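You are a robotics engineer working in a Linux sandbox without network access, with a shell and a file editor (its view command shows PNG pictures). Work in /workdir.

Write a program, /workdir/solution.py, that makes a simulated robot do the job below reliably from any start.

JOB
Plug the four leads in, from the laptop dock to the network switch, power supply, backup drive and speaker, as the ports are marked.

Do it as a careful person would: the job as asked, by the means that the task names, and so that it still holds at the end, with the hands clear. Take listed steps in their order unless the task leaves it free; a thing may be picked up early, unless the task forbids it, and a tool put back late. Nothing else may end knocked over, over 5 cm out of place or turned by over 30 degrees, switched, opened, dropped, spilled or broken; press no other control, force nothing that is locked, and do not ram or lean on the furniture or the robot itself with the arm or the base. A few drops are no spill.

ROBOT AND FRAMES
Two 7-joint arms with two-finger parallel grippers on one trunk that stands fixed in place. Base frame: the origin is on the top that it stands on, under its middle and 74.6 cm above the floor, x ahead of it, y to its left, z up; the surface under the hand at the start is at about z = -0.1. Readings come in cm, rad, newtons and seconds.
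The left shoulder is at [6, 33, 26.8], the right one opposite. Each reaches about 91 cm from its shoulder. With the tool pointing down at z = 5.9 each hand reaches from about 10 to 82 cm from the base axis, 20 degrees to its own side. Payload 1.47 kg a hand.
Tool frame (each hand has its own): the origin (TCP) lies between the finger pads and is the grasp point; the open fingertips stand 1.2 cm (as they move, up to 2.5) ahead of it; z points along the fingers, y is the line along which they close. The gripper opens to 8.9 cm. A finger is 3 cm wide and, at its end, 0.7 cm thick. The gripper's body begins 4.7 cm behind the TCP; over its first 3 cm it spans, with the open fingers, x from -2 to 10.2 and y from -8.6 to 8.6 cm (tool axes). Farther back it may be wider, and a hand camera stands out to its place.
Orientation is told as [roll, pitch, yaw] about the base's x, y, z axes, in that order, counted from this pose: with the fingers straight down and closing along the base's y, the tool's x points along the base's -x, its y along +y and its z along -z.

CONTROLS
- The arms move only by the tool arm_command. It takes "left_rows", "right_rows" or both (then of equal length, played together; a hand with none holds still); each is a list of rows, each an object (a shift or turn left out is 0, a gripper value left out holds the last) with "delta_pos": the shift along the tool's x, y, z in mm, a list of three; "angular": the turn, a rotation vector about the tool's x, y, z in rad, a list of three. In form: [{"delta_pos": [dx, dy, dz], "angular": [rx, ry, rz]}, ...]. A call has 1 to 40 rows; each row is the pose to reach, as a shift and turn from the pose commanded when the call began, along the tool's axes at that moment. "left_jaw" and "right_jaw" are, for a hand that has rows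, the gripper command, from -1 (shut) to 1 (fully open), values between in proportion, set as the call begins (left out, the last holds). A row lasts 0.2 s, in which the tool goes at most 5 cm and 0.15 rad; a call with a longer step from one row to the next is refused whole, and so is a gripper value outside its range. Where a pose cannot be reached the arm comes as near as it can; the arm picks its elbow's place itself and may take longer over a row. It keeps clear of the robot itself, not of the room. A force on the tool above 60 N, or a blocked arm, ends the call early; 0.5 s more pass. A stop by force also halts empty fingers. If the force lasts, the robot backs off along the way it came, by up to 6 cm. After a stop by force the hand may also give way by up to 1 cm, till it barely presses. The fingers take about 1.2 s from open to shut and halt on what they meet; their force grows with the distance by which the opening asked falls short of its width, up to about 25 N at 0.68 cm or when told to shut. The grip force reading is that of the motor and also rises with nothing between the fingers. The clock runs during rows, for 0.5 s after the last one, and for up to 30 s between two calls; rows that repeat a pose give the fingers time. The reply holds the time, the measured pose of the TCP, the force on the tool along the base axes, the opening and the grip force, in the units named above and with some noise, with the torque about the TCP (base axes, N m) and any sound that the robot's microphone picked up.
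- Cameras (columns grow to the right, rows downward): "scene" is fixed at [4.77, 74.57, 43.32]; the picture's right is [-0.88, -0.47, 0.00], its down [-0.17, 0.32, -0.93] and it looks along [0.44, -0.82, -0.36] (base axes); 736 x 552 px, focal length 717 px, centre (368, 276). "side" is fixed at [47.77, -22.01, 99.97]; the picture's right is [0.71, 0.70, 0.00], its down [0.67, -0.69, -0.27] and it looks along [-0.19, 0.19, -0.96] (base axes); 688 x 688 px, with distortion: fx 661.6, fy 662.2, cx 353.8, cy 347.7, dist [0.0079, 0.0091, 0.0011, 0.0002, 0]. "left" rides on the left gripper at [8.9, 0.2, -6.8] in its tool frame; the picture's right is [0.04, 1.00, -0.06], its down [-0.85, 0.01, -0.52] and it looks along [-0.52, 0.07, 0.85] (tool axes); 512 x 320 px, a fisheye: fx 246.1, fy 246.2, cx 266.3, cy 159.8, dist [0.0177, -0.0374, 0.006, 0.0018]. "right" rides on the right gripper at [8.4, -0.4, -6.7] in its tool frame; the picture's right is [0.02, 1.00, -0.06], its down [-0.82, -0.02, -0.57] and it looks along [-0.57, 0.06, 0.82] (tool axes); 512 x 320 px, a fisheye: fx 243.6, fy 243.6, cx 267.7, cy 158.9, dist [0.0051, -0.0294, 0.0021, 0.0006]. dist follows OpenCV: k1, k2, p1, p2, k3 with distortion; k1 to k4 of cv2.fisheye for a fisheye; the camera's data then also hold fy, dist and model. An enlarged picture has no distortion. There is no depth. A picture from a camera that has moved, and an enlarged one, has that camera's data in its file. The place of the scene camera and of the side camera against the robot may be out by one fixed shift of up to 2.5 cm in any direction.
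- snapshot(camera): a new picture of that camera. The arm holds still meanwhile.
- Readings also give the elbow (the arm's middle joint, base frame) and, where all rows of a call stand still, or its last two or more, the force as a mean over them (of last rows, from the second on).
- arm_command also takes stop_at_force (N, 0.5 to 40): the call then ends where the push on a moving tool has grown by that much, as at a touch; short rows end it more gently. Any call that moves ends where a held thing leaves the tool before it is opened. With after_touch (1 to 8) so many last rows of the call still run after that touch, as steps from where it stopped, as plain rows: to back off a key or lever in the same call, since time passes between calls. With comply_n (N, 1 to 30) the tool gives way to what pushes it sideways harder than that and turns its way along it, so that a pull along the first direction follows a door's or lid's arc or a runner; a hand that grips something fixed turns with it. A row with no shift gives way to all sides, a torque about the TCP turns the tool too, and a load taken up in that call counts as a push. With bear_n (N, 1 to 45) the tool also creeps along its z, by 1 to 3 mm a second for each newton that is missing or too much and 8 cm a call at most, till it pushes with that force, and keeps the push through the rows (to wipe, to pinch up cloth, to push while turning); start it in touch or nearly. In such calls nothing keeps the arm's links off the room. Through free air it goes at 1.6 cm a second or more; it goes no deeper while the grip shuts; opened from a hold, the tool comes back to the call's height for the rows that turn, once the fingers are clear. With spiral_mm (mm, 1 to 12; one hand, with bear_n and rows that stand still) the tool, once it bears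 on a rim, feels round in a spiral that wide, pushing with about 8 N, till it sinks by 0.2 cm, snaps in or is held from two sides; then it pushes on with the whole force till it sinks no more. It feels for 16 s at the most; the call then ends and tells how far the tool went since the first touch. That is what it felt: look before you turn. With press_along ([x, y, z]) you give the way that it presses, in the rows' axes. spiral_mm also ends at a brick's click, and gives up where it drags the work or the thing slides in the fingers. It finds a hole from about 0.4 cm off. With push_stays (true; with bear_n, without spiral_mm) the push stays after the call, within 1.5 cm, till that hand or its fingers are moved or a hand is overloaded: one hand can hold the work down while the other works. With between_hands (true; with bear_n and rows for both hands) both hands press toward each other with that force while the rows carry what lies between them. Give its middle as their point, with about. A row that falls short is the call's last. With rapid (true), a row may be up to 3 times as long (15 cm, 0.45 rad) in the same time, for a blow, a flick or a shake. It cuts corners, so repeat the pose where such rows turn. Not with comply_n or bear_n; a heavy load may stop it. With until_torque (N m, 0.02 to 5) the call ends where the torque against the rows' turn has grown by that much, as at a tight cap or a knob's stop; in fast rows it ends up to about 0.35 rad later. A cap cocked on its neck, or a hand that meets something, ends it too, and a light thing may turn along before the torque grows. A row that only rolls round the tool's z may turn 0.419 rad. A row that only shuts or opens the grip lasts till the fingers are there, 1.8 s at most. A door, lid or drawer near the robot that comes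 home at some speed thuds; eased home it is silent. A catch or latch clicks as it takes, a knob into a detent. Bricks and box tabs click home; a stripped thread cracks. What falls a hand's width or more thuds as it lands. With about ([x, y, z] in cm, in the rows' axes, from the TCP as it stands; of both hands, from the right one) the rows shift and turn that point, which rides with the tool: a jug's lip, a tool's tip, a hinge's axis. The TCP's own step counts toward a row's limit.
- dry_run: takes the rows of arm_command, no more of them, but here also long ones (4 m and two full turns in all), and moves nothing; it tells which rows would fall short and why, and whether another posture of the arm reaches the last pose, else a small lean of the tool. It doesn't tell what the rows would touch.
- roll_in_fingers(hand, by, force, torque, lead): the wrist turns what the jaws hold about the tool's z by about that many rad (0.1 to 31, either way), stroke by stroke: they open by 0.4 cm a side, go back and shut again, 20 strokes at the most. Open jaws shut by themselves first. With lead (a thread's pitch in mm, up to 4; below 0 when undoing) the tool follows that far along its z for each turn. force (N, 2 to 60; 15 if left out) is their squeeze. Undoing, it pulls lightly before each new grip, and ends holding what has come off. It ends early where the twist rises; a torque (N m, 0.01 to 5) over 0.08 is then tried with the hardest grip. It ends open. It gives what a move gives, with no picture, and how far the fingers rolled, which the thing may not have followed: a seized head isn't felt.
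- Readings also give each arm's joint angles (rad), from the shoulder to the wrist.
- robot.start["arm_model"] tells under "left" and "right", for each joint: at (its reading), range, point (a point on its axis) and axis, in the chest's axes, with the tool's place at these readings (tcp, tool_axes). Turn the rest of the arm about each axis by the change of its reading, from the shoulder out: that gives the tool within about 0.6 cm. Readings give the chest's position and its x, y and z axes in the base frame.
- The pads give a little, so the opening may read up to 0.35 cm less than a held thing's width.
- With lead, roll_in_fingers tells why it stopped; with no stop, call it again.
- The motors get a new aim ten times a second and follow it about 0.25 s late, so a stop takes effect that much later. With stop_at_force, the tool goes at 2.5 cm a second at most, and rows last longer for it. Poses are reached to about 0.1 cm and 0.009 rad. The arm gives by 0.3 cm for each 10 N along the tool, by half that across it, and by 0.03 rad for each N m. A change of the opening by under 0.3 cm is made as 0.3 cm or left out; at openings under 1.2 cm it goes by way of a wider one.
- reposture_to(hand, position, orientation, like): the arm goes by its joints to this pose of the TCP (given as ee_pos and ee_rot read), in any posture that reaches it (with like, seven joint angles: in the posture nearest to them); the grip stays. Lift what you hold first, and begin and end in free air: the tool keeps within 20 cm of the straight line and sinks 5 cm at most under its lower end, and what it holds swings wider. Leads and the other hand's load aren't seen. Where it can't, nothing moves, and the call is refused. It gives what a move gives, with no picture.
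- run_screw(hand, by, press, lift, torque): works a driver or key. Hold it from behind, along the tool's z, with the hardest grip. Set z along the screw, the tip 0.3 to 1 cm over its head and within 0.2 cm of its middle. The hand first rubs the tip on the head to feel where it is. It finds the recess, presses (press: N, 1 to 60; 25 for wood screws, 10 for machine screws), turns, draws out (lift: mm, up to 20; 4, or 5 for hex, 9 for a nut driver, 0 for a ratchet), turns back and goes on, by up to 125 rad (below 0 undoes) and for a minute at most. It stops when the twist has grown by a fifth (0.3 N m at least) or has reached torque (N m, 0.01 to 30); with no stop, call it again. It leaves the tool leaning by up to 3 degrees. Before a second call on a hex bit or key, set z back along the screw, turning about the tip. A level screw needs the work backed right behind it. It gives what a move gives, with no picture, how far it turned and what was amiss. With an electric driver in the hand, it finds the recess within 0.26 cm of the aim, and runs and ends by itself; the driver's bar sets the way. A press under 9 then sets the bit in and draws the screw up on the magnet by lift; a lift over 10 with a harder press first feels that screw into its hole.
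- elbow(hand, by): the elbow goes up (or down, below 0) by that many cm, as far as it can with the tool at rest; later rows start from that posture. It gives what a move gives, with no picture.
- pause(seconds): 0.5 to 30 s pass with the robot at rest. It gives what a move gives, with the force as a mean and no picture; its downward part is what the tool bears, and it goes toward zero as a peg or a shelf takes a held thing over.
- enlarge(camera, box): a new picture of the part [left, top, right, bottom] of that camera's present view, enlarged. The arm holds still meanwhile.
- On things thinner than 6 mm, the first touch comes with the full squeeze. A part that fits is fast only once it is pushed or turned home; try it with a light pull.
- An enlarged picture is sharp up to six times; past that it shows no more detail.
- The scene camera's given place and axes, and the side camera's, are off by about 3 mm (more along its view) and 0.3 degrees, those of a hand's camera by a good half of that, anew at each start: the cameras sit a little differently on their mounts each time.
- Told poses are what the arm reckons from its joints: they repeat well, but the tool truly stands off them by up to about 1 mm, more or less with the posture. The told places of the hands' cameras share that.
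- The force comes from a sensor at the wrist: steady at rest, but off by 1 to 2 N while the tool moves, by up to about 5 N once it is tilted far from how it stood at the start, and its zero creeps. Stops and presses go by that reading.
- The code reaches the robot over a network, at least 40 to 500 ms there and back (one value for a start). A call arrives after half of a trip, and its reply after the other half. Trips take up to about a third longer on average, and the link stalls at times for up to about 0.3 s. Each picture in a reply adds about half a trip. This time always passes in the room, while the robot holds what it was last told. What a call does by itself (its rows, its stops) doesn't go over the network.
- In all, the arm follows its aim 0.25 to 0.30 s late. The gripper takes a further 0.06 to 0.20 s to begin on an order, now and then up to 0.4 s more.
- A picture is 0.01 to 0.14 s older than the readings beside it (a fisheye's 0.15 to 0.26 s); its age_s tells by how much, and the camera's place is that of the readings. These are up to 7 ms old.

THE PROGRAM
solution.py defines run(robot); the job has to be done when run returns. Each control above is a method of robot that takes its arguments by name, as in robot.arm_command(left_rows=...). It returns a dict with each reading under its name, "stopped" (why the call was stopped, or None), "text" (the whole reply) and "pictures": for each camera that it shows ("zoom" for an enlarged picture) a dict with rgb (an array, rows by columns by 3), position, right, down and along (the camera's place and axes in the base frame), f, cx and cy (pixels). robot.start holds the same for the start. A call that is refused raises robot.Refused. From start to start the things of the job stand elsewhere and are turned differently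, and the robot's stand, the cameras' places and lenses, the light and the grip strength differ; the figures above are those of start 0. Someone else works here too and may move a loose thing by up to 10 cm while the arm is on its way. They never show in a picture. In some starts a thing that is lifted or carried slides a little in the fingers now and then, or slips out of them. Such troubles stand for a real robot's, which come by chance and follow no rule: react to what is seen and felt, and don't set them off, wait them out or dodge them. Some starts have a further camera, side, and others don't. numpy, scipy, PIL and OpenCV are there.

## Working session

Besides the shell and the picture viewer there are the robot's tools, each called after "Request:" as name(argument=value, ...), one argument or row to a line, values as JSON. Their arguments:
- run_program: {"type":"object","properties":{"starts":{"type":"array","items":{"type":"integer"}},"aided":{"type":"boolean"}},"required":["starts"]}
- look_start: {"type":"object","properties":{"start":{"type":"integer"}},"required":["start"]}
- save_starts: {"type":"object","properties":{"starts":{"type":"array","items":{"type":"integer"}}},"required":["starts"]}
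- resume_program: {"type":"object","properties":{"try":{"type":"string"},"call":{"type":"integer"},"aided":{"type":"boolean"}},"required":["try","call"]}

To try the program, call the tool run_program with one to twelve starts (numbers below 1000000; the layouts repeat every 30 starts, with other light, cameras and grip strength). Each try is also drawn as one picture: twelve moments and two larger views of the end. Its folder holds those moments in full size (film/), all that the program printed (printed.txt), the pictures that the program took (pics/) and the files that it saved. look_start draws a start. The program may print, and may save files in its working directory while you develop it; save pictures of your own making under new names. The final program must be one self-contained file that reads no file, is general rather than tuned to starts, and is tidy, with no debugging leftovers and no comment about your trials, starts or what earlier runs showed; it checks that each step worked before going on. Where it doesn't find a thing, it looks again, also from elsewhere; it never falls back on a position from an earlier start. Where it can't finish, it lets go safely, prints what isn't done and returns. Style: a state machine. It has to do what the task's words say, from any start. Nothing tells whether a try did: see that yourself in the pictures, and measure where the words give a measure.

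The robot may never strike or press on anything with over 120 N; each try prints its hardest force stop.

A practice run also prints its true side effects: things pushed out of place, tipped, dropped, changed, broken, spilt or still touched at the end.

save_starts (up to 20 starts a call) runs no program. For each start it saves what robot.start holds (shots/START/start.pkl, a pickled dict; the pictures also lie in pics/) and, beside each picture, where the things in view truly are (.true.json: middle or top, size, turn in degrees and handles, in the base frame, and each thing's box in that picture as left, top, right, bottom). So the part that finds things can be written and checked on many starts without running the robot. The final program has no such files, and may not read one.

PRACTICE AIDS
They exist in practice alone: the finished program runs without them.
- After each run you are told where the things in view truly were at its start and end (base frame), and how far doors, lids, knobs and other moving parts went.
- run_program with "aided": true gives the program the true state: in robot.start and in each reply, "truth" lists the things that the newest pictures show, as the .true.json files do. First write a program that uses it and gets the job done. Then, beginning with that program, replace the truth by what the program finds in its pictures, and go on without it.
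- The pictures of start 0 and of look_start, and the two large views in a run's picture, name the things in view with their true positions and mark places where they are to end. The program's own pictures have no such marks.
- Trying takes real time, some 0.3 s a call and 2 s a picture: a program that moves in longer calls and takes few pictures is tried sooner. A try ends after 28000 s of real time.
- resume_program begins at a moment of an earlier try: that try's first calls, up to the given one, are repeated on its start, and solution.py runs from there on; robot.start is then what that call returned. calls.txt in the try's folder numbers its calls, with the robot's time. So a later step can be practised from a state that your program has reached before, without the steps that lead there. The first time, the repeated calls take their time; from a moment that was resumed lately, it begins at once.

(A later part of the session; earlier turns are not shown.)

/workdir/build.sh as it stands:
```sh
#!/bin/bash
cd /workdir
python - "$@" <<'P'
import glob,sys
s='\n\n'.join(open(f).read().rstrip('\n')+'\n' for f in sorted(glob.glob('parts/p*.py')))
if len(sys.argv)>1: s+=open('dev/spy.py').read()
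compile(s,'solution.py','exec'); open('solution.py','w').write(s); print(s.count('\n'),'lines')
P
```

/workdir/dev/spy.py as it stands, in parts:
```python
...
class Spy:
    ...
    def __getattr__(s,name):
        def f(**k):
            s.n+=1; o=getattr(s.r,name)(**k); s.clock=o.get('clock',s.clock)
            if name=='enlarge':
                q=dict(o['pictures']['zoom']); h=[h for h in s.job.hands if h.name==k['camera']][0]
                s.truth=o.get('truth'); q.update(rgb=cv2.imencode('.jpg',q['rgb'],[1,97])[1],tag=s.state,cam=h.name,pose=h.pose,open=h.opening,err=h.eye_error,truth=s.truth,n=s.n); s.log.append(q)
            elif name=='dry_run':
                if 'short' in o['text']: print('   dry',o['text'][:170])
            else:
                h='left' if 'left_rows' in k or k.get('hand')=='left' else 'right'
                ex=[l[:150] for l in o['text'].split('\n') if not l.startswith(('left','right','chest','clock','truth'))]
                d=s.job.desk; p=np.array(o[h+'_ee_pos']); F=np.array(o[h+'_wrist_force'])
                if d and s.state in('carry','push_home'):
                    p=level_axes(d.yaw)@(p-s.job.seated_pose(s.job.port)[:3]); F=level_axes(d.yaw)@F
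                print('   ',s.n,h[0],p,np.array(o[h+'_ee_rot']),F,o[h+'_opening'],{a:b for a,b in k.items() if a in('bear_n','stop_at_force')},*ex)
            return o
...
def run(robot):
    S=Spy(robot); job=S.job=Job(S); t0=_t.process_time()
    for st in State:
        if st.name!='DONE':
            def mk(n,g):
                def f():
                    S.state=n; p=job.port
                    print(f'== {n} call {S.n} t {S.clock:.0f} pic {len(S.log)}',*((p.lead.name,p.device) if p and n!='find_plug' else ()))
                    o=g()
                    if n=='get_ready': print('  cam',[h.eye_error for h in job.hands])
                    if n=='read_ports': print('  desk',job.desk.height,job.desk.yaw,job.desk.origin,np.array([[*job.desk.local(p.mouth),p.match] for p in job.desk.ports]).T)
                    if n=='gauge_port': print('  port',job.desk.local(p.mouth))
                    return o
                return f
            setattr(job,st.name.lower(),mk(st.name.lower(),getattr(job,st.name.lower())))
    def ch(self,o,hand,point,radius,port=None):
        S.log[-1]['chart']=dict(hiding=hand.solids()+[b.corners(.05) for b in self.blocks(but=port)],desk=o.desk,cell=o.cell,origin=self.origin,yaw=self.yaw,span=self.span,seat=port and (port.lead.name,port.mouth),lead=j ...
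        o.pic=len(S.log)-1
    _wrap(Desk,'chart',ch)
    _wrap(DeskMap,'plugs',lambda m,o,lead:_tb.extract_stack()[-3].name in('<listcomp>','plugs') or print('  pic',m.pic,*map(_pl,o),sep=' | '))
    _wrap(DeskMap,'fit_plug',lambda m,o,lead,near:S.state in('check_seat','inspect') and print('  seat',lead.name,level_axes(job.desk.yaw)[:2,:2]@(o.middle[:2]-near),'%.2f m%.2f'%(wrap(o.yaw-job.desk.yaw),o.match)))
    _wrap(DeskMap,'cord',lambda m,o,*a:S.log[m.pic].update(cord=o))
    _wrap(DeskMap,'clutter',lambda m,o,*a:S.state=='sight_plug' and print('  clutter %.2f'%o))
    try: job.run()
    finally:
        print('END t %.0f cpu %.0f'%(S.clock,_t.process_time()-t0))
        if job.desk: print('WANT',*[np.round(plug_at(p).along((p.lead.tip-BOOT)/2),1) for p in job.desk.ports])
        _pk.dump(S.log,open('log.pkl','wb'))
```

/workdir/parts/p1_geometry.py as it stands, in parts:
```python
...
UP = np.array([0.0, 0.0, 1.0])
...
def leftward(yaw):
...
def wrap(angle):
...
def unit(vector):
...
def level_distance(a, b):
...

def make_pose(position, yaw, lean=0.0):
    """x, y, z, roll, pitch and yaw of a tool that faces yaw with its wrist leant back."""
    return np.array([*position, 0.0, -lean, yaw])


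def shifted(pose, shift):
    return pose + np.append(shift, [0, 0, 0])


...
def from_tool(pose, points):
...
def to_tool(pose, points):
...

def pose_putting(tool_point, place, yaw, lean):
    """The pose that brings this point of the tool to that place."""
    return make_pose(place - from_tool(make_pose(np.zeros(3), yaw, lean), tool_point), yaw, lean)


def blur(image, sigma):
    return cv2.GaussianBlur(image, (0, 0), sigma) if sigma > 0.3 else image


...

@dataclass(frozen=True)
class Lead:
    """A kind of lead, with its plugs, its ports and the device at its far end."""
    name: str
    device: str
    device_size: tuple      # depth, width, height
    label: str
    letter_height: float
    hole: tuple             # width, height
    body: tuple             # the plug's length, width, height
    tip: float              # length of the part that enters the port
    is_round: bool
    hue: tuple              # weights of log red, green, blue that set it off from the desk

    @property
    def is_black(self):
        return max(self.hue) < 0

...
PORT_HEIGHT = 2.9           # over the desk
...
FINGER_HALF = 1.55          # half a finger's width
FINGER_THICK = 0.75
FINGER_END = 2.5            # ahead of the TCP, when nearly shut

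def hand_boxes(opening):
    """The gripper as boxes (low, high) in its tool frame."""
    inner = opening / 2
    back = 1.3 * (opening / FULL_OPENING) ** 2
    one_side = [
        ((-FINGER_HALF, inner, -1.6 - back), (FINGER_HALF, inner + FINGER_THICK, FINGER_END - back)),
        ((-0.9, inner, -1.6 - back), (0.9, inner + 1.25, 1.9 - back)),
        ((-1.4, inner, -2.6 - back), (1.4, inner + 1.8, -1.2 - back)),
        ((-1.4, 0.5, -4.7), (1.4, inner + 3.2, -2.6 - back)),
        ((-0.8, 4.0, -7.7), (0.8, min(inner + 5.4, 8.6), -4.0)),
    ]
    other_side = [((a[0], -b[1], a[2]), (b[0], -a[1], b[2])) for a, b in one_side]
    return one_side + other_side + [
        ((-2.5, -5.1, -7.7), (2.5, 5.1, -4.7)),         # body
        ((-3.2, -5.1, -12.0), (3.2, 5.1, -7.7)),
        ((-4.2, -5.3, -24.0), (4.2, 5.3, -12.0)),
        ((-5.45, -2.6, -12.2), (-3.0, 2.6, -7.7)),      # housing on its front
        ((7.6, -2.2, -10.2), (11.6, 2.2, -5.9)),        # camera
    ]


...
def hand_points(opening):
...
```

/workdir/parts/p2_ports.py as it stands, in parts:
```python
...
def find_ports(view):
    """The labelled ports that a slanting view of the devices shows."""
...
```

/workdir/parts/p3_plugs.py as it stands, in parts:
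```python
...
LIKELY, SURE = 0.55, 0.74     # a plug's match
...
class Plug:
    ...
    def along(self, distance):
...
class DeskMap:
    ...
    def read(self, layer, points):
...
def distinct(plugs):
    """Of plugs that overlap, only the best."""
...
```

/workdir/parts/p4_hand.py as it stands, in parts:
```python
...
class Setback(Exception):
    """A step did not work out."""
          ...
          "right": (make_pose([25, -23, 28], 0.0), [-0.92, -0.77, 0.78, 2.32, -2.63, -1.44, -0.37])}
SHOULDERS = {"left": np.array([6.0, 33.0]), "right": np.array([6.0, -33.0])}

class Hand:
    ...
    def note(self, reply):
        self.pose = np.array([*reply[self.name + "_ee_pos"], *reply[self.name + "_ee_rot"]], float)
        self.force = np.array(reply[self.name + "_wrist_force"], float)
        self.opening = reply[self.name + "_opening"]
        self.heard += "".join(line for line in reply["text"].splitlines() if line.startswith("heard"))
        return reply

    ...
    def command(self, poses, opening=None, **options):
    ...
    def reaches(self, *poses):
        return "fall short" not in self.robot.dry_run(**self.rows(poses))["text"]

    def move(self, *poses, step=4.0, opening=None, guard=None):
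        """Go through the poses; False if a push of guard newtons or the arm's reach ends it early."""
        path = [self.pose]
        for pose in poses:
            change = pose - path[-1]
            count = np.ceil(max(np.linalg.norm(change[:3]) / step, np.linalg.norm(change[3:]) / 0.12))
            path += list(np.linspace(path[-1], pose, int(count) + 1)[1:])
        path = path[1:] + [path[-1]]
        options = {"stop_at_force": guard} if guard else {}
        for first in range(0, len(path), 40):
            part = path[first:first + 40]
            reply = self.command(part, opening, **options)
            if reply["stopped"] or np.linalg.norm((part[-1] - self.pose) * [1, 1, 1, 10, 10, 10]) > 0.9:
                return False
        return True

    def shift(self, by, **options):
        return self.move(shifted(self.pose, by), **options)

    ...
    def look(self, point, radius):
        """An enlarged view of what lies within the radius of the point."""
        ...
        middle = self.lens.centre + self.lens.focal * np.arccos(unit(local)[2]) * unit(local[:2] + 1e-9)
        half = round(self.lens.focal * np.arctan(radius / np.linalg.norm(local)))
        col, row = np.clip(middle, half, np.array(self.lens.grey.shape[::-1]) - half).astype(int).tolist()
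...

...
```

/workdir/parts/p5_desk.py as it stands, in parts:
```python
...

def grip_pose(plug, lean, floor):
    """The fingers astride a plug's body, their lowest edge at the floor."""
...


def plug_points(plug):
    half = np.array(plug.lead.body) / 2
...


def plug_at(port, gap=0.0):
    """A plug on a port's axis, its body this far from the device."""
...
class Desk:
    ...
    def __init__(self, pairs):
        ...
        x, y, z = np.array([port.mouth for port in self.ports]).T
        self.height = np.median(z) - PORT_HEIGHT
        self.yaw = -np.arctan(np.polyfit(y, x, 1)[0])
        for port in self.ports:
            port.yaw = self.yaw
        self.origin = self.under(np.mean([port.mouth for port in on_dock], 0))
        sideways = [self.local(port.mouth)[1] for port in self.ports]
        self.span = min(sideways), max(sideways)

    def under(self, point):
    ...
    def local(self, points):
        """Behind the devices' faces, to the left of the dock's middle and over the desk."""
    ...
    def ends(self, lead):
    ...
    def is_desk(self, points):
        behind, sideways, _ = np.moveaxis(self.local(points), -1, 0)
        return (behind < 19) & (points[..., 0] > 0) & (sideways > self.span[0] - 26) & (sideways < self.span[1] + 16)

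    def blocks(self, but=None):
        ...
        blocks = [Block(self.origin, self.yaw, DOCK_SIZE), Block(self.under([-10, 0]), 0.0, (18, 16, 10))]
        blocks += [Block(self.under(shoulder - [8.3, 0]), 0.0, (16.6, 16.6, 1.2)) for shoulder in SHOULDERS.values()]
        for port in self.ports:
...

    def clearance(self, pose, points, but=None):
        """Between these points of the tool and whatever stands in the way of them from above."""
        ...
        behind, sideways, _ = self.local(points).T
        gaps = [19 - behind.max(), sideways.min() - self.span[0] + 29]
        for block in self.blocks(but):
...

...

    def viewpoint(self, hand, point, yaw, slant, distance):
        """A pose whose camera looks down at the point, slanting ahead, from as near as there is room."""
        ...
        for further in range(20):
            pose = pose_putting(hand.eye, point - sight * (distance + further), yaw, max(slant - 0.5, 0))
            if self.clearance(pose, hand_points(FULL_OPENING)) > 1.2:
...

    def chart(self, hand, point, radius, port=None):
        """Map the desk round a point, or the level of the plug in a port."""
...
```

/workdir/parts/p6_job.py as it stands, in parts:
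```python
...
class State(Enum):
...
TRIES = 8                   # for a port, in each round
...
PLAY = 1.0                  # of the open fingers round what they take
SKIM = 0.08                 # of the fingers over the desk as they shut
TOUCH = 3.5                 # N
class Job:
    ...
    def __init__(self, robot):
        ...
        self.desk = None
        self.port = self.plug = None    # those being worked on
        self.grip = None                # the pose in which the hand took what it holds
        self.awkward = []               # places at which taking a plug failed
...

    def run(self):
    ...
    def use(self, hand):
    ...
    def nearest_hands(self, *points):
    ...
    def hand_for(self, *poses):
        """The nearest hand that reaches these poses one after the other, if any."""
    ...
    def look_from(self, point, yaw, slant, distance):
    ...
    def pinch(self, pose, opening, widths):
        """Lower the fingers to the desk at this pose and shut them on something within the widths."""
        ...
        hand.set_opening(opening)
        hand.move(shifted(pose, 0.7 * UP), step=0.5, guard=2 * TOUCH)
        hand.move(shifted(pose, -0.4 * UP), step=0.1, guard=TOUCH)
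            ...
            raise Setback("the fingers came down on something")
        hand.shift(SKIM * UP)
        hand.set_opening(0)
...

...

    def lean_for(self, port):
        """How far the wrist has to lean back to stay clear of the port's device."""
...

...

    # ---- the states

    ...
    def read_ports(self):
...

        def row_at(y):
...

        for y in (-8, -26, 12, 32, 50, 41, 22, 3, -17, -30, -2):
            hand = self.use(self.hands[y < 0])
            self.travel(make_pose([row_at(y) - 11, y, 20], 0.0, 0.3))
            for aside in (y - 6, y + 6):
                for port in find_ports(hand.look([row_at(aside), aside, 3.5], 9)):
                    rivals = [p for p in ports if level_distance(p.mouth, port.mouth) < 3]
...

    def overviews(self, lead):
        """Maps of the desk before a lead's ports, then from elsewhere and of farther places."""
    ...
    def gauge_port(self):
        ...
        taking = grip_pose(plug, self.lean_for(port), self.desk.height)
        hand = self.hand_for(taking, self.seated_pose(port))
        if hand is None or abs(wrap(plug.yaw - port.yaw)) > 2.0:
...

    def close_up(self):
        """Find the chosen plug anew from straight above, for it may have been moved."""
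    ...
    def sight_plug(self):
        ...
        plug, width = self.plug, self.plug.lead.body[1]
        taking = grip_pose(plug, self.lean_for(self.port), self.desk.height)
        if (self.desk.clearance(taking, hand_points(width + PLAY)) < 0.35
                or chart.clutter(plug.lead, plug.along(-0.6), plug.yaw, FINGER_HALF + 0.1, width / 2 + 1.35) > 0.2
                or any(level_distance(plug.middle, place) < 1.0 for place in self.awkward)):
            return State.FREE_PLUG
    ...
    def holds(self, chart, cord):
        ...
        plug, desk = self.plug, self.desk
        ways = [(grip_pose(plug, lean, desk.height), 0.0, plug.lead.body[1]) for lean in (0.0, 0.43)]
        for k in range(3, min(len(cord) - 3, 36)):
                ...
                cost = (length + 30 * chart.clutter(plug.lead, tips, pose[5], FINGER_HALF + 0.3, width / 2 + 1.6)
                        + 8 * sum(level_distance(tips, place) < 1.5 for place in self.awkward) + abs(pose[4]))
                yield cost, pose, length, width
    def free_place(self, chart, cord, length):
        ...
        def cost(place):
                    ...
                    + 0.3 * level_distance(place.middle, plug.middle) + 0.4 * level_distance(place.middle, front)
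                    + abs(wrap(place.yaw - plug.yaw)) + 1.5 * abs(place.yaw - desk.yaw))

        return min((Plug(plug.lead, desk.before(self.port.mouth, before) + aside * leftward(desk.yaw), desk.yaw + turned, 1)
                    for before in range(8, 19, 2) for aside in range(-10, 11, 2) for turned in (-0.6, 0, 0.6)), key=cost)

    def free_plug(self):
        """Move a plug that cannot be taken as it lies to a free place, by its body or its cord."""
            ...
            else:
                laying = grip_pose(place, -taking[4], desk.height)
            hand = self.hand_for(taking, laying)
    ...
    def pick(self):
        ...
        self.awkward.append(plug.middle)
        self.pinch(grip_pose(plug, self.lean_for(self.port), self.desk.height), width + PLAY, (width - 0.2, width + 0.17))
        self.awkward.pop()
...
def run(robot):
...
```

View /workdir/out/show.png

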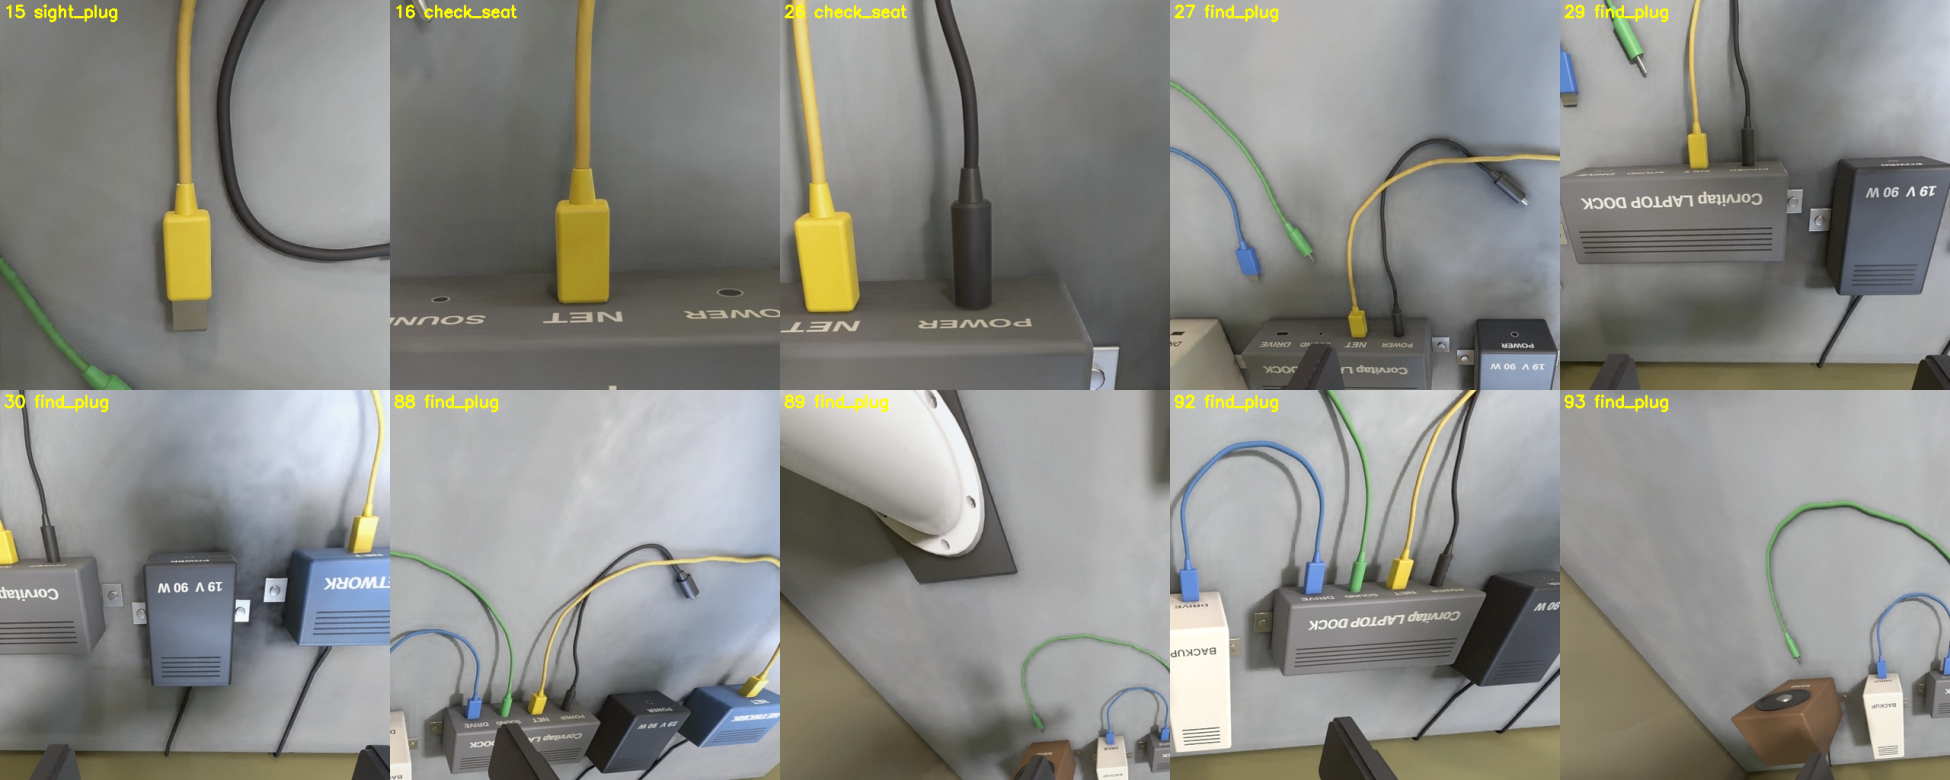

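```bash
cd /workdir && python - <<'E'
def sub(f,*pairs):
    s=open(f).read()
    for a,b in pairs:
        if isinstance(a,tuple):
            i=s.index(a[0]); j=s.index(a[1],i) if a[1] else len(s); s=s[:i]+b+s[j:]
        else:
            assert a in s,a; s=s.replace(a,b)
    open(f,'w').write(s)
import inspect
open('dev/ed.py','w').write('''def sub(f,*pairs):
    f='/workdir/'+f; s=open(f).read()
    for a,b in pairs:
        if isinstance(a,tuple):
            i=s.index(a[0]); j=s.index(a[1],i) if a[1] else len(s); s=s[:i]+b+s[j:]
        else:
            assert a in s,a; s=s.replace(a,b)
    open(f,'w').write(s)
''')
sub('parts/p1_geometry.py',
(("def make_pose","def shifted"),'''def make_pose(position, yaw, lean=0.0, roll=0.0):
    """The position and orientation of a tool that faces yaw, its wrist leant back and rolled to the left."""
    return np.append(position, Rotation.from_euler("yxz", [-lean, -roll, yaw]).as_euler("xyz"))


'''),
(("def pose_putting","def blur"),'''def pose_putting(tool_point, place, *angles):
    """The pose that brings this point of the tool to that place."""
    return make_pose(place - from_tool(make_pose(np.zeros(3), *angles), tool_point), *angles)


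'''),
("((-2.5, -5.1, -7.7), (2.5, 5.1, -4.7)),","((-2.25, -5.1, -7.7), (2.3, 5.1, -4.7)),"),
("FINGER_END = 2.5 ","FINGER_END = 2.48"))
sub('parts/p4_hand.py',
("        self.force = np.array(reply[self.name + \"_wrist_force\"], float)\n","        self.elbow, self.joints = reply[self.name + \"_elbow\"], reply[self.name + \"_joint angles\"]\n"),
(("        for first in range(0, len(path), 40):","    def shift("),'''        leaning = step > 0.25 and min(pose[4] for pose in (self.pose, *poses)) < -0.2
        per_call = 2 if leaning else 40
        for first in range(0, len(path), per_call):
            part = path[first:first + per_call]
            reply = self.command(part, opening, **options)
            if reply["stopped"] or np.linalg.norm((part[-1] - self.pose) * [1, 1, 1, 10, 10, 10]) > 0.9:
                return False
            if leaning:
                self.mind_elbow()
        return True

    def mind_elbow(self):
        """Keep the wrist folded, for once it straightens out the elbow swings over to the wall."""
        if self.joints[5] > -0.45:
            is_left = self.elbow[1] > SHOULDERS[self.name][1] + 2
            self.note(self.robot.elbow(hand=self.name, by=-5 if is_left else 10))

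'''),
("np.array([6.0, 33.0]), \"right\": np.array([6.0, -33.0])}",'''np.array([6.0, 33.0, 26.8]), "right": np.array([6.0, -33.0, 26.8])}


def cramp(pose):
    """By how much a leaning hand's wrist comes too near to a shoulder."""
    if pose[4] > -0.2:
        return 0.0
    wrist = from_tool(pose, [0, 0, -24.7])
    return max(0.0, *(26 - np.linalg.norm(wrist - shoulder) for shoulder in SHOULDERS.values()))'''),
("half = round(self.lens.focal * np.arctan(radius / np.linalg.norm(local)))","half = min(round(self.lens.focal * np.arctan(radius / np.linalg.norm(local))), 125)"),
('''return "fall short" not in''','''return max(map(cramp, poses)) < 2 and "fall short" not in'''))
sub('parts/p5_desk.py',
(("def grip_pose","def plug_points"),'''@dataclass(frozen=True)
class Grip:
    """A way for the fingers to stand astride a plug's body."""
    gap: float              # from its front to theirs
    lean: float
    depth: float = 0.0      # by which they reach below it

    def pose(self, plug, roll=0.0):
        from_heel = [self.gap + 2 * FINGER_HALF * np.cos(self.lean), 0, plug.lead.body[2] / 2 + self.depth]
        front = [FINGER_HALF, 0, FINGER_END] + to_tool(make_pose(np.zeros(3), 0, self.lean), from_heel)
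        return pose_putting(front, plug.front, plug.yaw, self.lean, roll)


GRIPS = Grip(0.5, 0.0), Grip(1.15, 0.0), Grip(0.35, 0.42)      # the later ones for taller devices


'''),
("shoulder - [8.3, 0]","shoulder - [8.3, 0, 0]"),
("self.span[0] - 26","self.span[0] - 24"),("self.span[0] + 29","self.span[0] + 24"),
("yaw, max(slant - 0.5, 0))","yaw, max(slant - 0.55, 0))"),
("    def viewpoint(",'''    def grip_for(self, port):
        """The first grip that leaves the hand clear of the port's device."""
        return max(GRIPS, key=lambda grip: min(self.clearance(grip.pose(plug_at(port)), hand_points(1.5), port), 0.3))

    def seated_pose(self, port, grip):
        """The hand with a plug home in the port; a round plug is rolled as far as the arm needs."""
        rolls = np.linspace(0, 0.7, 8) if port.lead.is_round else [0.0]
        return min((grip.pose(plug_at(port), roll) for roll in rolls), key=cramp)

    def felt(self, height):
        """Go by the height at which the fingers have touched the desk."""
        self.touches.append(height)
        self.set_height(np.percentile(self.touches, 30))

    def set_height(self, height):
        self.height = self.origin[2] = height
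        for port in self.ports:
            port.mouth[2] = height + PORT_HEIGHT

    def viewpoint('''),
("        self.height = np.median(z) - PORT_HEIGHT\n",""),
("        self.origin = self.under(np.mean([port.mouth for port in on_dock], 0))\n","        self.origin = np.mean([port.mouth for port in on_dock], 0)\n        self.touches = []\n        self.set_height(np.median(z) - PORT_HEIGHT)\n"))
sub('parts/p6_job.py',
("self.grip = None                # the pose in which the hand took what it holds","self.taken_at = None            # the pose in which the hand took what it holds"),
("self.grip","self.taken_at"),
(("    def lean_for","    # ---- the states"),""),
(("        hand.move(shifted(pose, 0.7 * UP)","        hand.shift(SKIM"),'''        if hand.move(shifted(pose, 0.7 * UP), step=0.24, guard=2 * TOUCH):
            hand.move(shifted(pose, -0.6 * UP), step=0.1, guard=TOUCH)
        over_desk = hand.pose[2] + SKIM - pose[2]
        if over_desk > 0.2:
            raise Setback("the fingers came down on something")
        self.desk.felt(self.desk.height + over_desk)
'''),
("SKIM = 0.08                 # of the fingers over the desk as they shut","SKIM = 0.06                 # the fingers lengthen by this as they shut"),
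("(-8, -26, 12, 32, 50, 41, 22, 3, -17, -30, -2)","(-7, -24, 12, 32, 50, 41, 22, 3, -16, -25, -2)"),
("make_pose([row_at(y) - 11, y, 20], 0.0, 0.3)","make_pose([row_at(y) - 7, y, 19.5], 0.0, 0.15)"),
("for aside in (y - 6, y + 6):","for aside in (y - 11, y, y + 11):"),
("aside, 3.5], 9)","aside, 3.5], 8)"),
(("    def overviews","    def close_up"),'''    def lookouts(self, lead):
        """Spots to search with their slants: before the lead's open ports, then among the devices and farther off."""
        first, second = (port.mouth for port in sorted(self.desk.ends(lead), key=lambda port: port.plugged))
        across = unit(second - first)
        for before, slant, inward in ((10, 0.3, 4), (2, 0.05, 2), (22, 0.15, 6), (6, 0.1, 15), (9, 0.2, -8)):
            for mouth in (first + inward * across, second - inward * across):
                yield self.desk.before(mouth, before), slant

    def loose_plugs(self, lead, spot):
        """The lead's plugs that lie round the spot, each checked in a picture of its own."""
        desk, found = self.desk, []
        for guess in desk.chart(self.hand, spot, 15).plugs(lead)[:4]:
            is_mains = desk.local(guess.middle)[0] > 6 and lead.is_black
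            if not is_mains:
                found += desk.chart(self.hand, guess.along(-0.8), 5.5).plugs(lead)
        for plug in found:
            plug.match -= 0.1 * sum(level_distance(plug.middle, place) < 1.5 for place in self.mistaken)
        return found

    def find_plug(self):
        """Take the next lead that is not in yet, and choose one of its plugs and the port for it."""
        waiting = [port for port in self.desk.ports if not port.plugged and port.tries < TRIES * self.round]
        if not waiting:
            return State.INSPECT
        lead = waiting[0].lead
        waiting[0].tries += 1
        ports = [port for port in self.desk.ends(lead) if not port.plugged]
        plugs = []
        for spot, slant in self.lookouts(lead):
            self.use(self.nearest_hands(spot)[0])
            self.look_from(spot, self.desk.yaw, slant, 33)
            plugs = distinct(plugs + self.loose_plugs(lead, spot))[:len(ports)]
            if plugs and plugs[0].match > SURE:
                plugs = [plug for plug in plugs if plug.match > SURE]
                break
        if not plugs:
            raise Setback(f"no loose {lead.name} plug is to be seen")
        pairs = min((list(zip(order, plugs)) for order in permutations(ports)),
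                    key=lambda pairs: sum(level_distance(port.mouth, plug.middle) ** 2 for port, plug in pairs))
        self.port, self.plug = min(pairs, key=lambda pair: (pair[0] not in waiting, ports.index(pair[0])))
        self.grip = self.desk.grip_for(self.port)
        return State.GAUGE_PORT

    def gauge_port(self):
        """Choose the hand, and measure the port from near by with that hand's own camera."""
        port, plug = self.port, self.plug
        hand = self.hand_for(self.grip.pose(plug), self.desk.seated_pose(port, self.grip))
        if hand is None or abs(wrap(plug.yaw - port.yaw)) > 2.0:
            return State.FREE_PLUG
        self.use(hand)
        for turned in (0.0, 0.4, -0.4):
            self.look_from(port.mouth, port.yaw + turned, 0.72, 19)
            near = [seen for seen in find_ports(hand.look(port.mouth + UP, 4))
                    if seen.lead is port.lead and np.linalg.norm(seen.mouth - port.mouth) < 1.5]
            if near:
                port.mouth[:2] = near[0].mouth[:2]
                break
        return State.SIGHT_PLUG

'''),
("        self.port = self.plug = None    # those being worked on","        self.port = self.plug = self.grip = None        # those being worked with"),
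("taking = grip_pose(plug, self.lean_for(self.port), self.desk.height)","taking = self.grip.pose(plug)"),
("< 0.35\n                or chart.clutter","< 0.35 or cramp(taking) > 3\n                or chart.clutter"),
("ways = [(grip_pose(plug, lean, desk.height), 0.0, plug.lead.body[1]) for lean in (0.0, 0.43)]","ways = [(grip.pose(plug), 0.0, plug.lead.body[1]) for grip in GRIPS if not grip.lean]"),
(" + abs(pose[4]))",")"),
("laying = grip_pose(place, -taking[4], desk.height)","laying = pose_putting(to_tool(taking, self.plug.middle) + UP * width / 2, place.middle, place.yaw)"),
("+ abs(wrap(place.yaw - plug.yaw)) +","+ 3 * cramp(self.grip.pose(place)) + abs(wrap(place.yaw - plug.yaw)) +"),
(("        return min((Plug(plug.lead, desk.before","    def free_plug"),'''        places = [Plug(plug.lead, desk.before(self.port.mouth, before) + aside * leftward(desk.yaw), desk.yaw + turned, 1)
                  for before in range(7, 20, 2) for aside in range(-10, 13, 2) for turned in (-1.2, -0.8, -0.4, 0, 0.5)]
        return next(place for place in sorted(places, key=cost)
                    if desk.clearance(self.grip.pose(place), hand_points(3.0)) > 1.3)

'''),
("self.pinch(grip_pose(plug, self.lean_for(self.port), self.desk.height), width","self.pinch(self.grip.pose(plug), width"),
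("self.seated_pose(port)","self.desk.seated_pose(port, self.grip)"),
)
sub('dev/spy.py',("s.job.seated_pose(s.job.port)","d.seated_pose(s.job.port,s.job.grip)"),
("{a:b for a,b in k.items() if a in('bear_n','stop_at_force')},*ex)","{a:b for a,b in k.items() if a in('bear_n','stop_at_force','by')},'E%.0f J%.1f,%.1f'%(o[h+'_elbow'][1],o[h+'_joint angles'][3],o[h+'_joint angles'][5]) if h=='right' else '',*ex)"),
("'clock','truth')","'clock','truth','hardest','stops so')"),
("    try: job.run()","    g_=find_ports\n    def fp(v):\n        o=g_(v)\n        if S.state=='gauge_port': print('  gauge',*[(p.lead.name,job.desk.local(p.mouth),round(p.match,2)) for p in o if p.lead is job.port.lead])\n        return o\n    globals()['find_ports']=fp\n    try: job.run()"),
("                    if n=='gauge_port': print('  port',job.desk.local(p.mouth))\n","                    if n=='pick': print('  touch',np.array(job.desk.touches))\n"))
E
./build.sh dev
```

```text
1270 lines
```

Request:
run_program(
  starts=[17,8,0,10],
  aided=true,
)

```text
start 17: the program ran to its end; ended at 1851 s after 1347 calls; force stops 0; side effects: none; picture: runs/013_start17/film.png
truly, at the start (base frame, cm): network lead middle [19.2, 14.3, 0.2]; network plug middle [30.0, -1.4, 0.6], turned -113.0 degrees; network plug middle [34.9, 27.1, 0.6], turned -95.0 degrees; power lead middle [31.0, 17.4, 0.2]; power plug middle [28.8, 7.4, 0.5], turned -158.0 degrees; power plug middle [39.1, 14.4, 0.5], turned -130.0 degrees; drive lead middle [27.4, -15.5, 0.2]; drive plug middle [37.6, -8.5, 0.4], turned -71.0 degrees; drive plug middle [30.8, -21.9, 0.4], turned -97.0 degrees; sound lead middle [18.8, -30.3, 0.2]; sound plug middle [17.4, -7.5, 0.5], turned -17.0 degrees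; sound plug middle [33.4, -40.1, 0.5], turned -66.0 degrees
truly, at the end (base frame, cm): network lead middle [28.3, 10.5, 1.0]; network plug middle [39.6, -5.5, 3.0], turned -95.0 degrees; network plug middle [42.0, 25.7, 3.0], turned -94.0 degrees; power lead middle [34.8, 16.2, 1.0]; power plug middle [40.6, 11.3, 2.9], turned -96.0 degrees; power plug middle [39.8, 12.9, 0.5], turned -133.0 degrees; drive lead middle [30.8, -20.5, 2.3]; drive plug middle [38.2, -14.3, 3.0], turned -94.0 degrees; drive plug middle [37.7, -26.6, 3.0], turned -94.0 degrees; sound lead middle [19.5, -29.5, 0.2]; sound plug middle [17.5, -7.7, 0.5], turned -15.0 degrees; sound plug middle [26.6, -50.0, 0.5], turned -112.0 degrees
0.01 -0.07] [-0.79 -0.16  0.2 ] 1.2 {'stop_at_force': 8} E-7 J2.1,-1.2
    1338 r [-2.21 -0.05  0.06] [ 0.01  0.   -0.07] [-0.8  -0.06  0.1 ] 1.2 {} E-7 J2.1,-1.2
== push_home call 1338 t 1791 pic 237 sound laptop dock
    1339 r [-1.13 -0.03  0.06] [ 0.01  0.   -0.07] [-0.79 -0.16  0.1 ] 1.2 {'stop_at_force': 3.5} E-7 J2.1,-1.2 stopped in row 14 (right hand): the force on the tool changed by as much as was asked; the commanded pose now lies on the row's line, as far along as 
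    1340 r [-0.18  0.03  0.24] [-0.    0.03 -0.07] [-1.66 -0.62  0.8 ] 1.2 {'bear_n': 15} E-7 J2.0,-1.2 the right tool went since the first touch: [0.93, -0.04, 0.17] stopped in row 5 (right hand): it sank and bears again, or is held from two sides; the commanded pose is now the measured one
    1341 r [0.02 0.03 0.21] [-0.01  0.12 -0.08] [-1.57 -0.41 -0.6 ] 1.2 {'bear_n': 22} E-7 J1.9,-1.3 the right tool went since the first touch: [0.23, 0.02, -0.02] stopped in row 5 (right hand): it sank and bears again, or is held from two sides; the commanded pose is now the measured one
    1342 r [0.29 0.1  0.17] [-0.03  0.21 -0.09] [-1.95  0.56 -0.3 ] 1.2 {'bear_n': 30} E-8 J1.8,-1.4 the right tool went since the first touch: [0.25, 0.04, -0.06] stopped in row 5 (right hand): it sank and bears again, or is held from two sides; the commanded pose is now the measured one
    1343 r [-2.07  0.12  0.21] [-0.03  0.21 -0.09] [-0.46 -0.53  0.1 ] 1.2 {'stop_at_force': 25} E-7 J1.9,-1.4
push_home: the sound plug did not go home
== recover call 1343 t 1832 pic 237 sound laptop dock
    1344 r [17.42 -8.48  2.72] [-0.    0.    1.34] [-0.7 -0.3  0.1] 1.2 {'stop_at_force': 6} E-16 J2.5,-0.7
    1345 r [17.41 -8.48  2.72] [-0.    0.    1.34] [-0.8 -0.3  0.1] 2.35 {} E-16 J2.5,-0.7
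    1346 r [17.36 -8.47  7.71] [-0.    0.    1.34] [-0.7  0.   0. ] 2.35 {} E-18 J2.5,-0.8
== find_plug call 1346 t 1847 pic 237
== inspect call 1346 t 1847 pic 237 sound laptop dock
== withdraw call 1346 t 1847 pic 237 sound laptop dock
    1347 r [ 25.04 -23.04  27.97] [ 0. -0.  0.] [-1.3  0.3 -0.1] 8.88 {} E-25 J2.3,-1.3
Not done: the power lead is not plugged into the laptop dock.
Not done: the drive lead is not plugged into the laptop dock.
Not done: the sound lead is not plugged into the laptop dock.
Not done: the sound lead is not plugged into the speaker.
END t 1850 cpu 194
WANT [39.4 -5.5  2.9] [41.8 25.7  2.9] [39.5 -1.2  2.9] [40.5 11.2  2.9] [ 38.5 -14.2   2.9] [ 37.6 -26.6   2.9] [39.2 -9.9  2.9] [ 36.8 -41.    2.9]

start 8: the program ran to its end; ended at 543 s after 325 calls; force stops 1, the hardest at 70 N; side effects: none; picture: runs/013_start8/film.png
truly, at the start (base frame, cm): network lead middle [21.3, 22.7, -0.5]; network plug middle [29.8, 2.9, 0.0], turned -109.0 degrees; network plug middle [35.8, 32.3, 0.0], turned -105.0 degrees; power lead middle [26.7, 10.0, -0.4]; power plug middle [32.4, 11.7, -0.1], turned -8.0 degrees; power plug middle [30.6, 19.3, -0.1], turned -48.0 degrees; drive lead middle [27.4, -12.7, -0.5]; drive plug middle [36.2, -7.7, -0.2], turned -93.0 degrees; drive plug middle [33.6, -18.9, -0.2], turned -90.0 degrees; sound lead middle [23.0, -18.5, -0.5]; sound plug middle [34.6, -1.2, -0.1], turned -69.0 degrees; sound plug middle [37.5, -32.7, -0.1], turned -87.0 degrees
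truly, at the end (base frame, cm): network lead middle [32.1, 20.1, 0.3]; network plug middle [43.6, 3.6, 2.3], turned -93.0 degrees; network plug middle [45.2, 34.9, 2.3], turned -93.0 degrees; power lead middle [36.5, 14.4, 1.4]; power plug middle [43.4, 8.0, 2.4], turned -92.0 degrees; power plug middle [44.2, 20.4, 2.3], turned -93.0 degrees; drive lead middle [35.1, -10.9, 1.6]; drive plug middle [42.8, -5.1, 2.4], turned -93.0 degrees; drive plug middle [42.1, -17.5, 2.3], turned -93.0 degrees; sound lead middle [30.0, -15.7, 0.3]; sound plug middle [43.4, -0.8, 2.3], turned -93.0 degrees; sound plug middle [41.7, -32.0, 2.3], turned -93.0 degrees
-0.16] [-0.15 -0.91 -0.3 ] 1.16 {'stop_at_force': 8} E-12 J2.5,-0.5
    308 r [-2.91  0.56  1.99] [-0.39 -0.39  0.03] [-0.85 -1.05  0.1 ] 1.16 {'stop_at_force': 8} E-13 J2.6,-0.4
    309 r [-2.91  0.54  2.  ] [-0.39 -0.39  0.03] [-0.85 -1.05  0.1 ] 1.16 {'by': -5} E-9 J2.6,-0.6
    310 r [-2.21 -0.03  1.01] [-0.43 -0.38  0.12] [-0.63 -1.43  0.3 ] 1.16 {'stop_at_force': 8} E-10 J2.7,-0.5
    311 r [-2.21  0.04  0.03] [-0.44 -0.39  0.12] [-0.65 -1.04  0.3 ] 1.16 {'stop_at_force': 8} E-10 J2.7,-0.4
    312 r [-2.19  0.01 -0.07] [-0.44 -0.39  0.12] [-0.55 -1.03  0.2 ] 1.16 {'by': -5} E-7 J2.7,-0.6
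    313 r [-2.19  0.03  0.03] [-0.43 -0.39  0.11] [-0.64 -1.14  0.2 ] 1.16 {} E-7 J2.7,-0.6
== push_home call 313 t 524 pic 82 sound speaker
    314 r [-1.26 -0.07 -0.01] [-0.43 -0.39  0.12] [-0.74 -1.14  0.6 ] 1.16 {'stop_at_force': 3.5} E-7 J2.7,-0.6 stopped in row 12 (right hand): the force on the tool changed by as much as was asked; the commanded pose now lies on the row's line, as far along as 
    315 r [0.21 0.05 0.11] [-0.42 -0.33  0.09] [-1.23 -1.37 -0.2 ] 1.16 {'bear_n': 15} E-7 J2.6,-0.7 the right tool went since the first touch: [0.67, 0.04, 0.03] heard: snap stopped in row 5 (right hand): it sank and bears again, or is held from two sides; the commanded pose is now the measured one
    316 r [0.21 0.04 0.11] [-0.42 -0.33  0.09] [-0.76 -0.84  0.1 ] 2.37 {} E-7 J2.6,-0.7
    317 r [0.21 0.03 2.17] [-0.42 -0.33  0.09] [-0.35 -1.02  0.3 ] 2.37 {} E-7 J2.5,-0.7
    318 r [0.17 0.03 4.08] [-0.42 -0.33  0.09] [-0.16 -0.81  0.4 ] 2.37 {} E-7 J2.5,-0.8
    319 r [0.2  0.03 5.07] [-0.42 -0.33  0.09] [-0.27 -0.61  0.3 ] 2.37 {} E-7 J2.5,-0.8
== check_seat call 319 t 536 pic 82 sound speaker
    320 r [ 40.16 -31.06  17.38] [-0.42 -0.34  0.1 ] [-0.6 -1.   0.5] 8.88 {} E-7 J2.4,-1.0
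    321 r [ 41.81 -31.54  17.62] [-0.26 -0.2   0.03] [-0.2 -0.4  0.1] 8.88 {} E-10 J2.2,-1.1
    322 r [ 43.33 -32.2   17.69] [-0.08 -0.07 -0.02] [-0.3  0.1  0.1] 8.88 {} E-14 J2.1,-1.3
    323 r [ 44.13 -32.46  17.85] [-0.    0.   -0.06] [-0.3  0.3  0.1] 8.88 {} E-16 J2.0,-1.4
  seat sound [-0.93 -0.01] -0.02 m0.43
== find_plug call 324 t 540 pic 83
== inspect call 324 t 540 pic 83 sound speaker
== withdraw call 324 t 540 pic 83 sound speaker
    325 r [ 24.93 -23.11  27.98] [ 0. -0.  0.] [0.1 0.5 0.4] 8.88 {} E-12 J2.4,-1.5
END t 542 cpu 40
WANT [43.4  3.7  2.3] [45.1 34.9  2.3] [43.3  8.1  2.3] [44.1 20.5  2.3] [42.7 -5.2  2.3] [ 42.  -17.5   2.3] [43.2 -0.8  2.3] [ 41.6 -32.    2.3]

start 0: the program ran to its end; ended at 780 s after 1226 calls; force stops 1, the hardest at 90 N; side effects: none; picture: runs/013_start0/film.png
truly, at the start (base frame, cm): network lead middle [21.2, 10.4, 0.1]; network plug middle [36.7, -0.7, 0.5], turned -101.0 degrees; network plug middle [30.3, 26.1, 0.5], turned -94.0 degrees; power lead middle [31.8, 7.1, 0.1]; power plug middle [36.8, 5.3, 0.5], turned -30.0 degrees; power plug middle [39.8, 14.4, 0.5], turned -64.0 degrees; drive lead middle [39.8, -15.7, 0.1]; drive plug middle [48.6, -11.9, 0.4], turned -109.0 degrees; drive plug middle [44.2, -17.6, 0.4], turned -44.0 degrees; sound lead middle [33.9, -28.4, 0.1]; sound plug middle [32.0, -7.1, 0.5], turned -36.0 degrees; sound plug middle [49.1, -29.4, 0.5], turned -17.0 degrees
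truly, at the end (base frame, cm): network lead middle [22.5, 11.0, 0.1]; network plug middle [39.3, 1.3, 0.5], turned -93.0 degrees; network plug middle [30.3, 26.1, 0.5], turned -93.0 degrees; power lead middle [36.9, 12.2, 1.7]; power plug middle [45.6, 7.4, 2.9], turned -77.0 degrees; power plug middle [42.8, 19.5, 2.8], turned -77.0 degrees; drive lead middle [42.9, -13.3, 1.7]; drive plug middle [48.6, -5.4, 2.8], turned -77.0 degrees; drive plug middle [51.2, -17.6, 2.9], turned -78.0 degrees; sound lead middle [35.2, -18.9, 0.5]; sound plug middle [47.9, -1.1, 2.8], turned -77.0 degrees; sound plug middle [45.8, -33.7, 0.5], turned -76.0 degrees
-30.32   7.75] [-0.    0.01  0.23] [ 0.9 -0.5 -1. ] 1.57 {} E-18 J2.1,-1.0
== find_plug call 1205 t 748 pic 133
    1206 r [ 43.97 -29.45  24.74] [-0.   -0.    0.23] [ 0.8 -0.6 -0.9] 8.9 {} E-19 J1.8,-1.4
  pic | 133 | s [ 46.31 -29.52] 0.34 m0.91
  pic | 134 | s [ 46.35 -29.49] 0.33 m0.89
== gauge_port call 1208 t 750 pic 135 sound speaker
    1210 r [ 53.02 -31.64  11.81] [ 0.   -0.17  0.22] [ 0.8 -1.  -0.2] 8.9 {} E-20 J1.8,-1.1
  gauge ('sound', array([  0.25, -33.46,   2.95]), 0.97)
== sight_plug call 1211 t 753 pic 136 sound speaker
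    1212 r [ 49.97 -27.76  11.37] [-0.   -0.01  0.33] [ 1.  -0.4  0. ] 8.9 {} E-18 J1.7,-1.2
  pic | 136 | s [ 46.37 -29.4 ] 0.34 m0.89
  clutter 0.27
== free_plug call 1213 t 754 pic 137 sound speaker
    1214 r [ 44.96 -29.71  23.13] [0.   0.   0.23] [ 1.  -0.7 -0.5] 8.9 {} E-19 J1.8,-1.3
  pic | 137 | s [ 46.32 -29.53] 0.34 m0.90
    1217 r [ 42.23 -30.92   6.49] [0.   0.01 0.29] [ 0.7 -0.6  0.1] 1.73 {} E-19 J2.1,-0.9
    1218 r [ 42.23 -30.94   6.48] [0.   0.01 0.29] [ 0.8 -0.7  0.2] 1.73 {} E-19 J2.1,-0.9
    1219 r [ 42.19 -30.89   3.13] [-0.01 -0.    0.29] [ 0.9 -0.6 -0.4] 1.73 {'stop_at_force': 7.0} E-19 J2.2,-0.9
    1220 r [ 42.24 -31.01   2.38] [0.   0.   0.29] [0.5 0.  0.1] 1.73 {'stop_at_force': 3.5} E-19 J2.2,-0.9 stopped in row 11 (right hand): the force on the tool changed by as much as was asked; the commanded pose now lies on the row's line, as far along as 
    1221 r [ 42.24 -31.01   2.38] [0.   0.   0.29] [ 0.6 -0.2 -0.1] 1.73 {} E-19 J2.2,-0.9
    1222 r [ 42.26 -31.01   2.48] [0.   0.   0.29] [ 0.6 -0.6 -0.2] 0.32 {} E-19 J2.2,-0.9
    1223 r [ 41.25 -34.64   2.69] [ 0.   -0.    0.23] [ 1.2 -0.5 -0.5] 0.32 {'stop_at_force': 6} E-21 J2.2,-0.9
    1224 r [ 41.25 -34.64   2.69] [ 0.   -0.    0.23] [ 1.2 -0.4 -0.4] 1.54 {} E-21 J2.2,-0.9
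    1225 r [ 41.2  -34.69   7.76] [ 0.   -0.    0.23] [ 0.9 -0.9 -0.1] 1.54 {} E-20 J2.2,-0.9
== find_plug call 1225 t 777 pic 138
== inspect call 1225 t 777 pic 138 sound speaker
== withdraw call 1225 t 777 pic 138 sound speaker
    1226 r [ 24.96 -23.03  27.88] [-0.   -0.01  0.  ] [ 1.2 -0.6 -0.5] 8.9 {} E-16 J2.3,-1.5
Not done: the network lead is not plugged into the laptop dock.
Not done: the network lead is not plugged into the network switch.
Not done: the sound lead is not plugged into the speaker.
END t 780 cpu 165
WANT [46.7  3.1  2.9] [39.7 33.7  2.9] [45.5  7.4  2.9] [42.8 19.5  2.9] [48.5 -5.4  2.9] [ 51.3 -17.5   2.9] [47.8 -1.   2.9] [ 55.  -31.6   2.9]

start 10: the program ran to its end; ended at 3352 s after 2487 calls; force stops 0; side effects: none; picture: runs/013_start10/film.png
truly, at the start (base frame, cm): network lead middle [29.9, 23.7, -0.6]; network plug middle [29.7, 9.5, -0.2], turned -86.0 degrees; network plug middle [48.9, 27.2, -0.2], turned -167.0 degrees; power lead middle [34.8, 20.1, -0.6]; power plug middle [38.3, 10.5, -0.3], turned -124.0 degrees; power plug middle [42.4, 20.1, -0.3], turned -145.0 degrees; drive lead middle [22.2, -17.8, -0.6]; drive plug middle [28.9, -7.0, -0.4], turned -48.0 degrees; drive plug middle [28.0, -25.4, -0.4], turned -84.0 degrees; sound lead middle [17.9, -15.9, -0.6]; sound plug middle [28.1, 2.6, -0.3], turned -91.0 degrees; sound plug middle [31.0, -35.2, -0.3], turned -135.0 degrees
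truly, at the end (base frame, cm): network lead middle [31.0, 20.6, -0.6]; network plug middle [35.4, 3.8, -0.2], turned -103.0 degrees; network plug middle [48.8, 27.2, -0.2], turned -152.0 degrees; power lead middle [37.3, 12.9, 2.0]; power plug middle [43.0, 4.9, 2.3], turned -107.0 degrees; power plug middle [46.1, 16.8, 2.3], turned -104.0 degrees; drive lead middle [30.9, -11.8, 1.2]; drive plug middle [39.5, -8.0, 2.1], turned -105.0 degrees; drive plug middle [36.5, -19.9, 2.3], turned -107.0 degrees; sound lead middle [18.2, -14.5, -0.6]; sound plug middle [27.0, 3.4, -0.3], turned -101.0 degrees; sound plug middle [31.0, -35.2, -0.3], turned -133.0 degrees
-0.    0.01 -0.26] [-0.53  0.07 -0.8 ] 1.2 {'stop_at_force': 3.5} E-7 J1.8,-1.2 stopped in row 15 (right hand): the force on the tool changed by as much as was asked; the commanded pose now lies on the row's line, as far along as 
    2480 r [-0.33  0.02  0.28] [-0.    0.03 -0.26] [-0.23  0.87 -0.7 ] 1.2 {'bear_n': 15} E-7 J1.7,-1.2 the right tool went since the first touch: [0.79, -0.18, 0.16] stopped in row 5 (right hand): it sank and bears again, or is held from two sides; the commanded pose is now the measured one
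    2481 r [-0.11  0.14  0.34] [-0.05  0.09 -0.27] [-1.05  0.45 -0.2 ] 1.2 {'bear_n': 22} E-7 J1.6,-1.3 the right tool went since the first touch: [0.2, 0.1, 0.05] stopped in row 5 (right hand): it sank and bears again, or is held from two sides; the commanded pose is now the measured one
    2482 r [-0.05  0.19  0.33] [-0.07  0.12 -0.27] [-0.88  0.18 -0.6 ] 1.2 {'bear_n': 30} E-7 J1.6,-1.4 the right tool went since the first touch: [0.07, 0.02, -0.02] stopped in row 5 (right hand): it sank and bears again, or is held from two sides; the commanded pose is now the measured one
    2483 r [-2.44  0.2   0.32] [-0.07  0.12 -0.27] [ 0.12  0.34 -0.6 ] 1.2 {'stop_at_force': 25} E-6 J1.7,-1.4
push_home: the sound plug did not go home
== recover call 2483 t 3337 pic 583 sound laptop dock
    2484 r [26.12  3.55  2.05] [-0.    0.   -0.19] [ 0.3  0.4 -0.4] 1.2 {'stop_at_force': 6} E-6 J1.9,-1.2
    2485 r [26.12  3.53  2.02] [-0.    0.   -0.19] [ 0.   0.4 -0.3] 2.35 {} E-6 J1.9,-1.2
    2486 r [26.11  3.54  7.05] [-0.01  0.   -0.19] [ 0.2  0.2 -0.5] 2.35 {} E-7 J1.9,-1.2
== find_plug call 2486 t 3350 pic 583
== inspect call 2486 t 3350 pic 583 sound laptop dock
== withdraw call 2486 t 3350 pic 583 sound laptop dock
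    2487 r [ 24.99 -23.05  27.92] [0. 0. 0.] [ 0.1  0.4 -0.4] 8.88 {} E-19 J2.3,-1.4
Not done: the network lead is not plugged into the laptop dock.
Not done: the network lead is not plugged into the network switch.
Not done: the power lead is not plugged into the laptop dock.
Not done: the power lead is not plugged into the power supply.
Not done: the drive lead is not plugged into the laptop dock.
Not done: the drive lead is not plugged into the backup drive.
Not done: the sound lead is not plugged into the laptop dock.
Not done: the sound lead is not plugged into the speaker.
END t 3352 cpu 414
WANT [42.4  0.5  2.2] [50.1 30.3  2.2] [43.3  4.8  2.2] [46.5 16.7  2.2] [39.8 -8.   2.2] [ 36.7 -20.    2.2] [41.3 -3.9  2.2] [ 33.2 -34.1   2.2]
```

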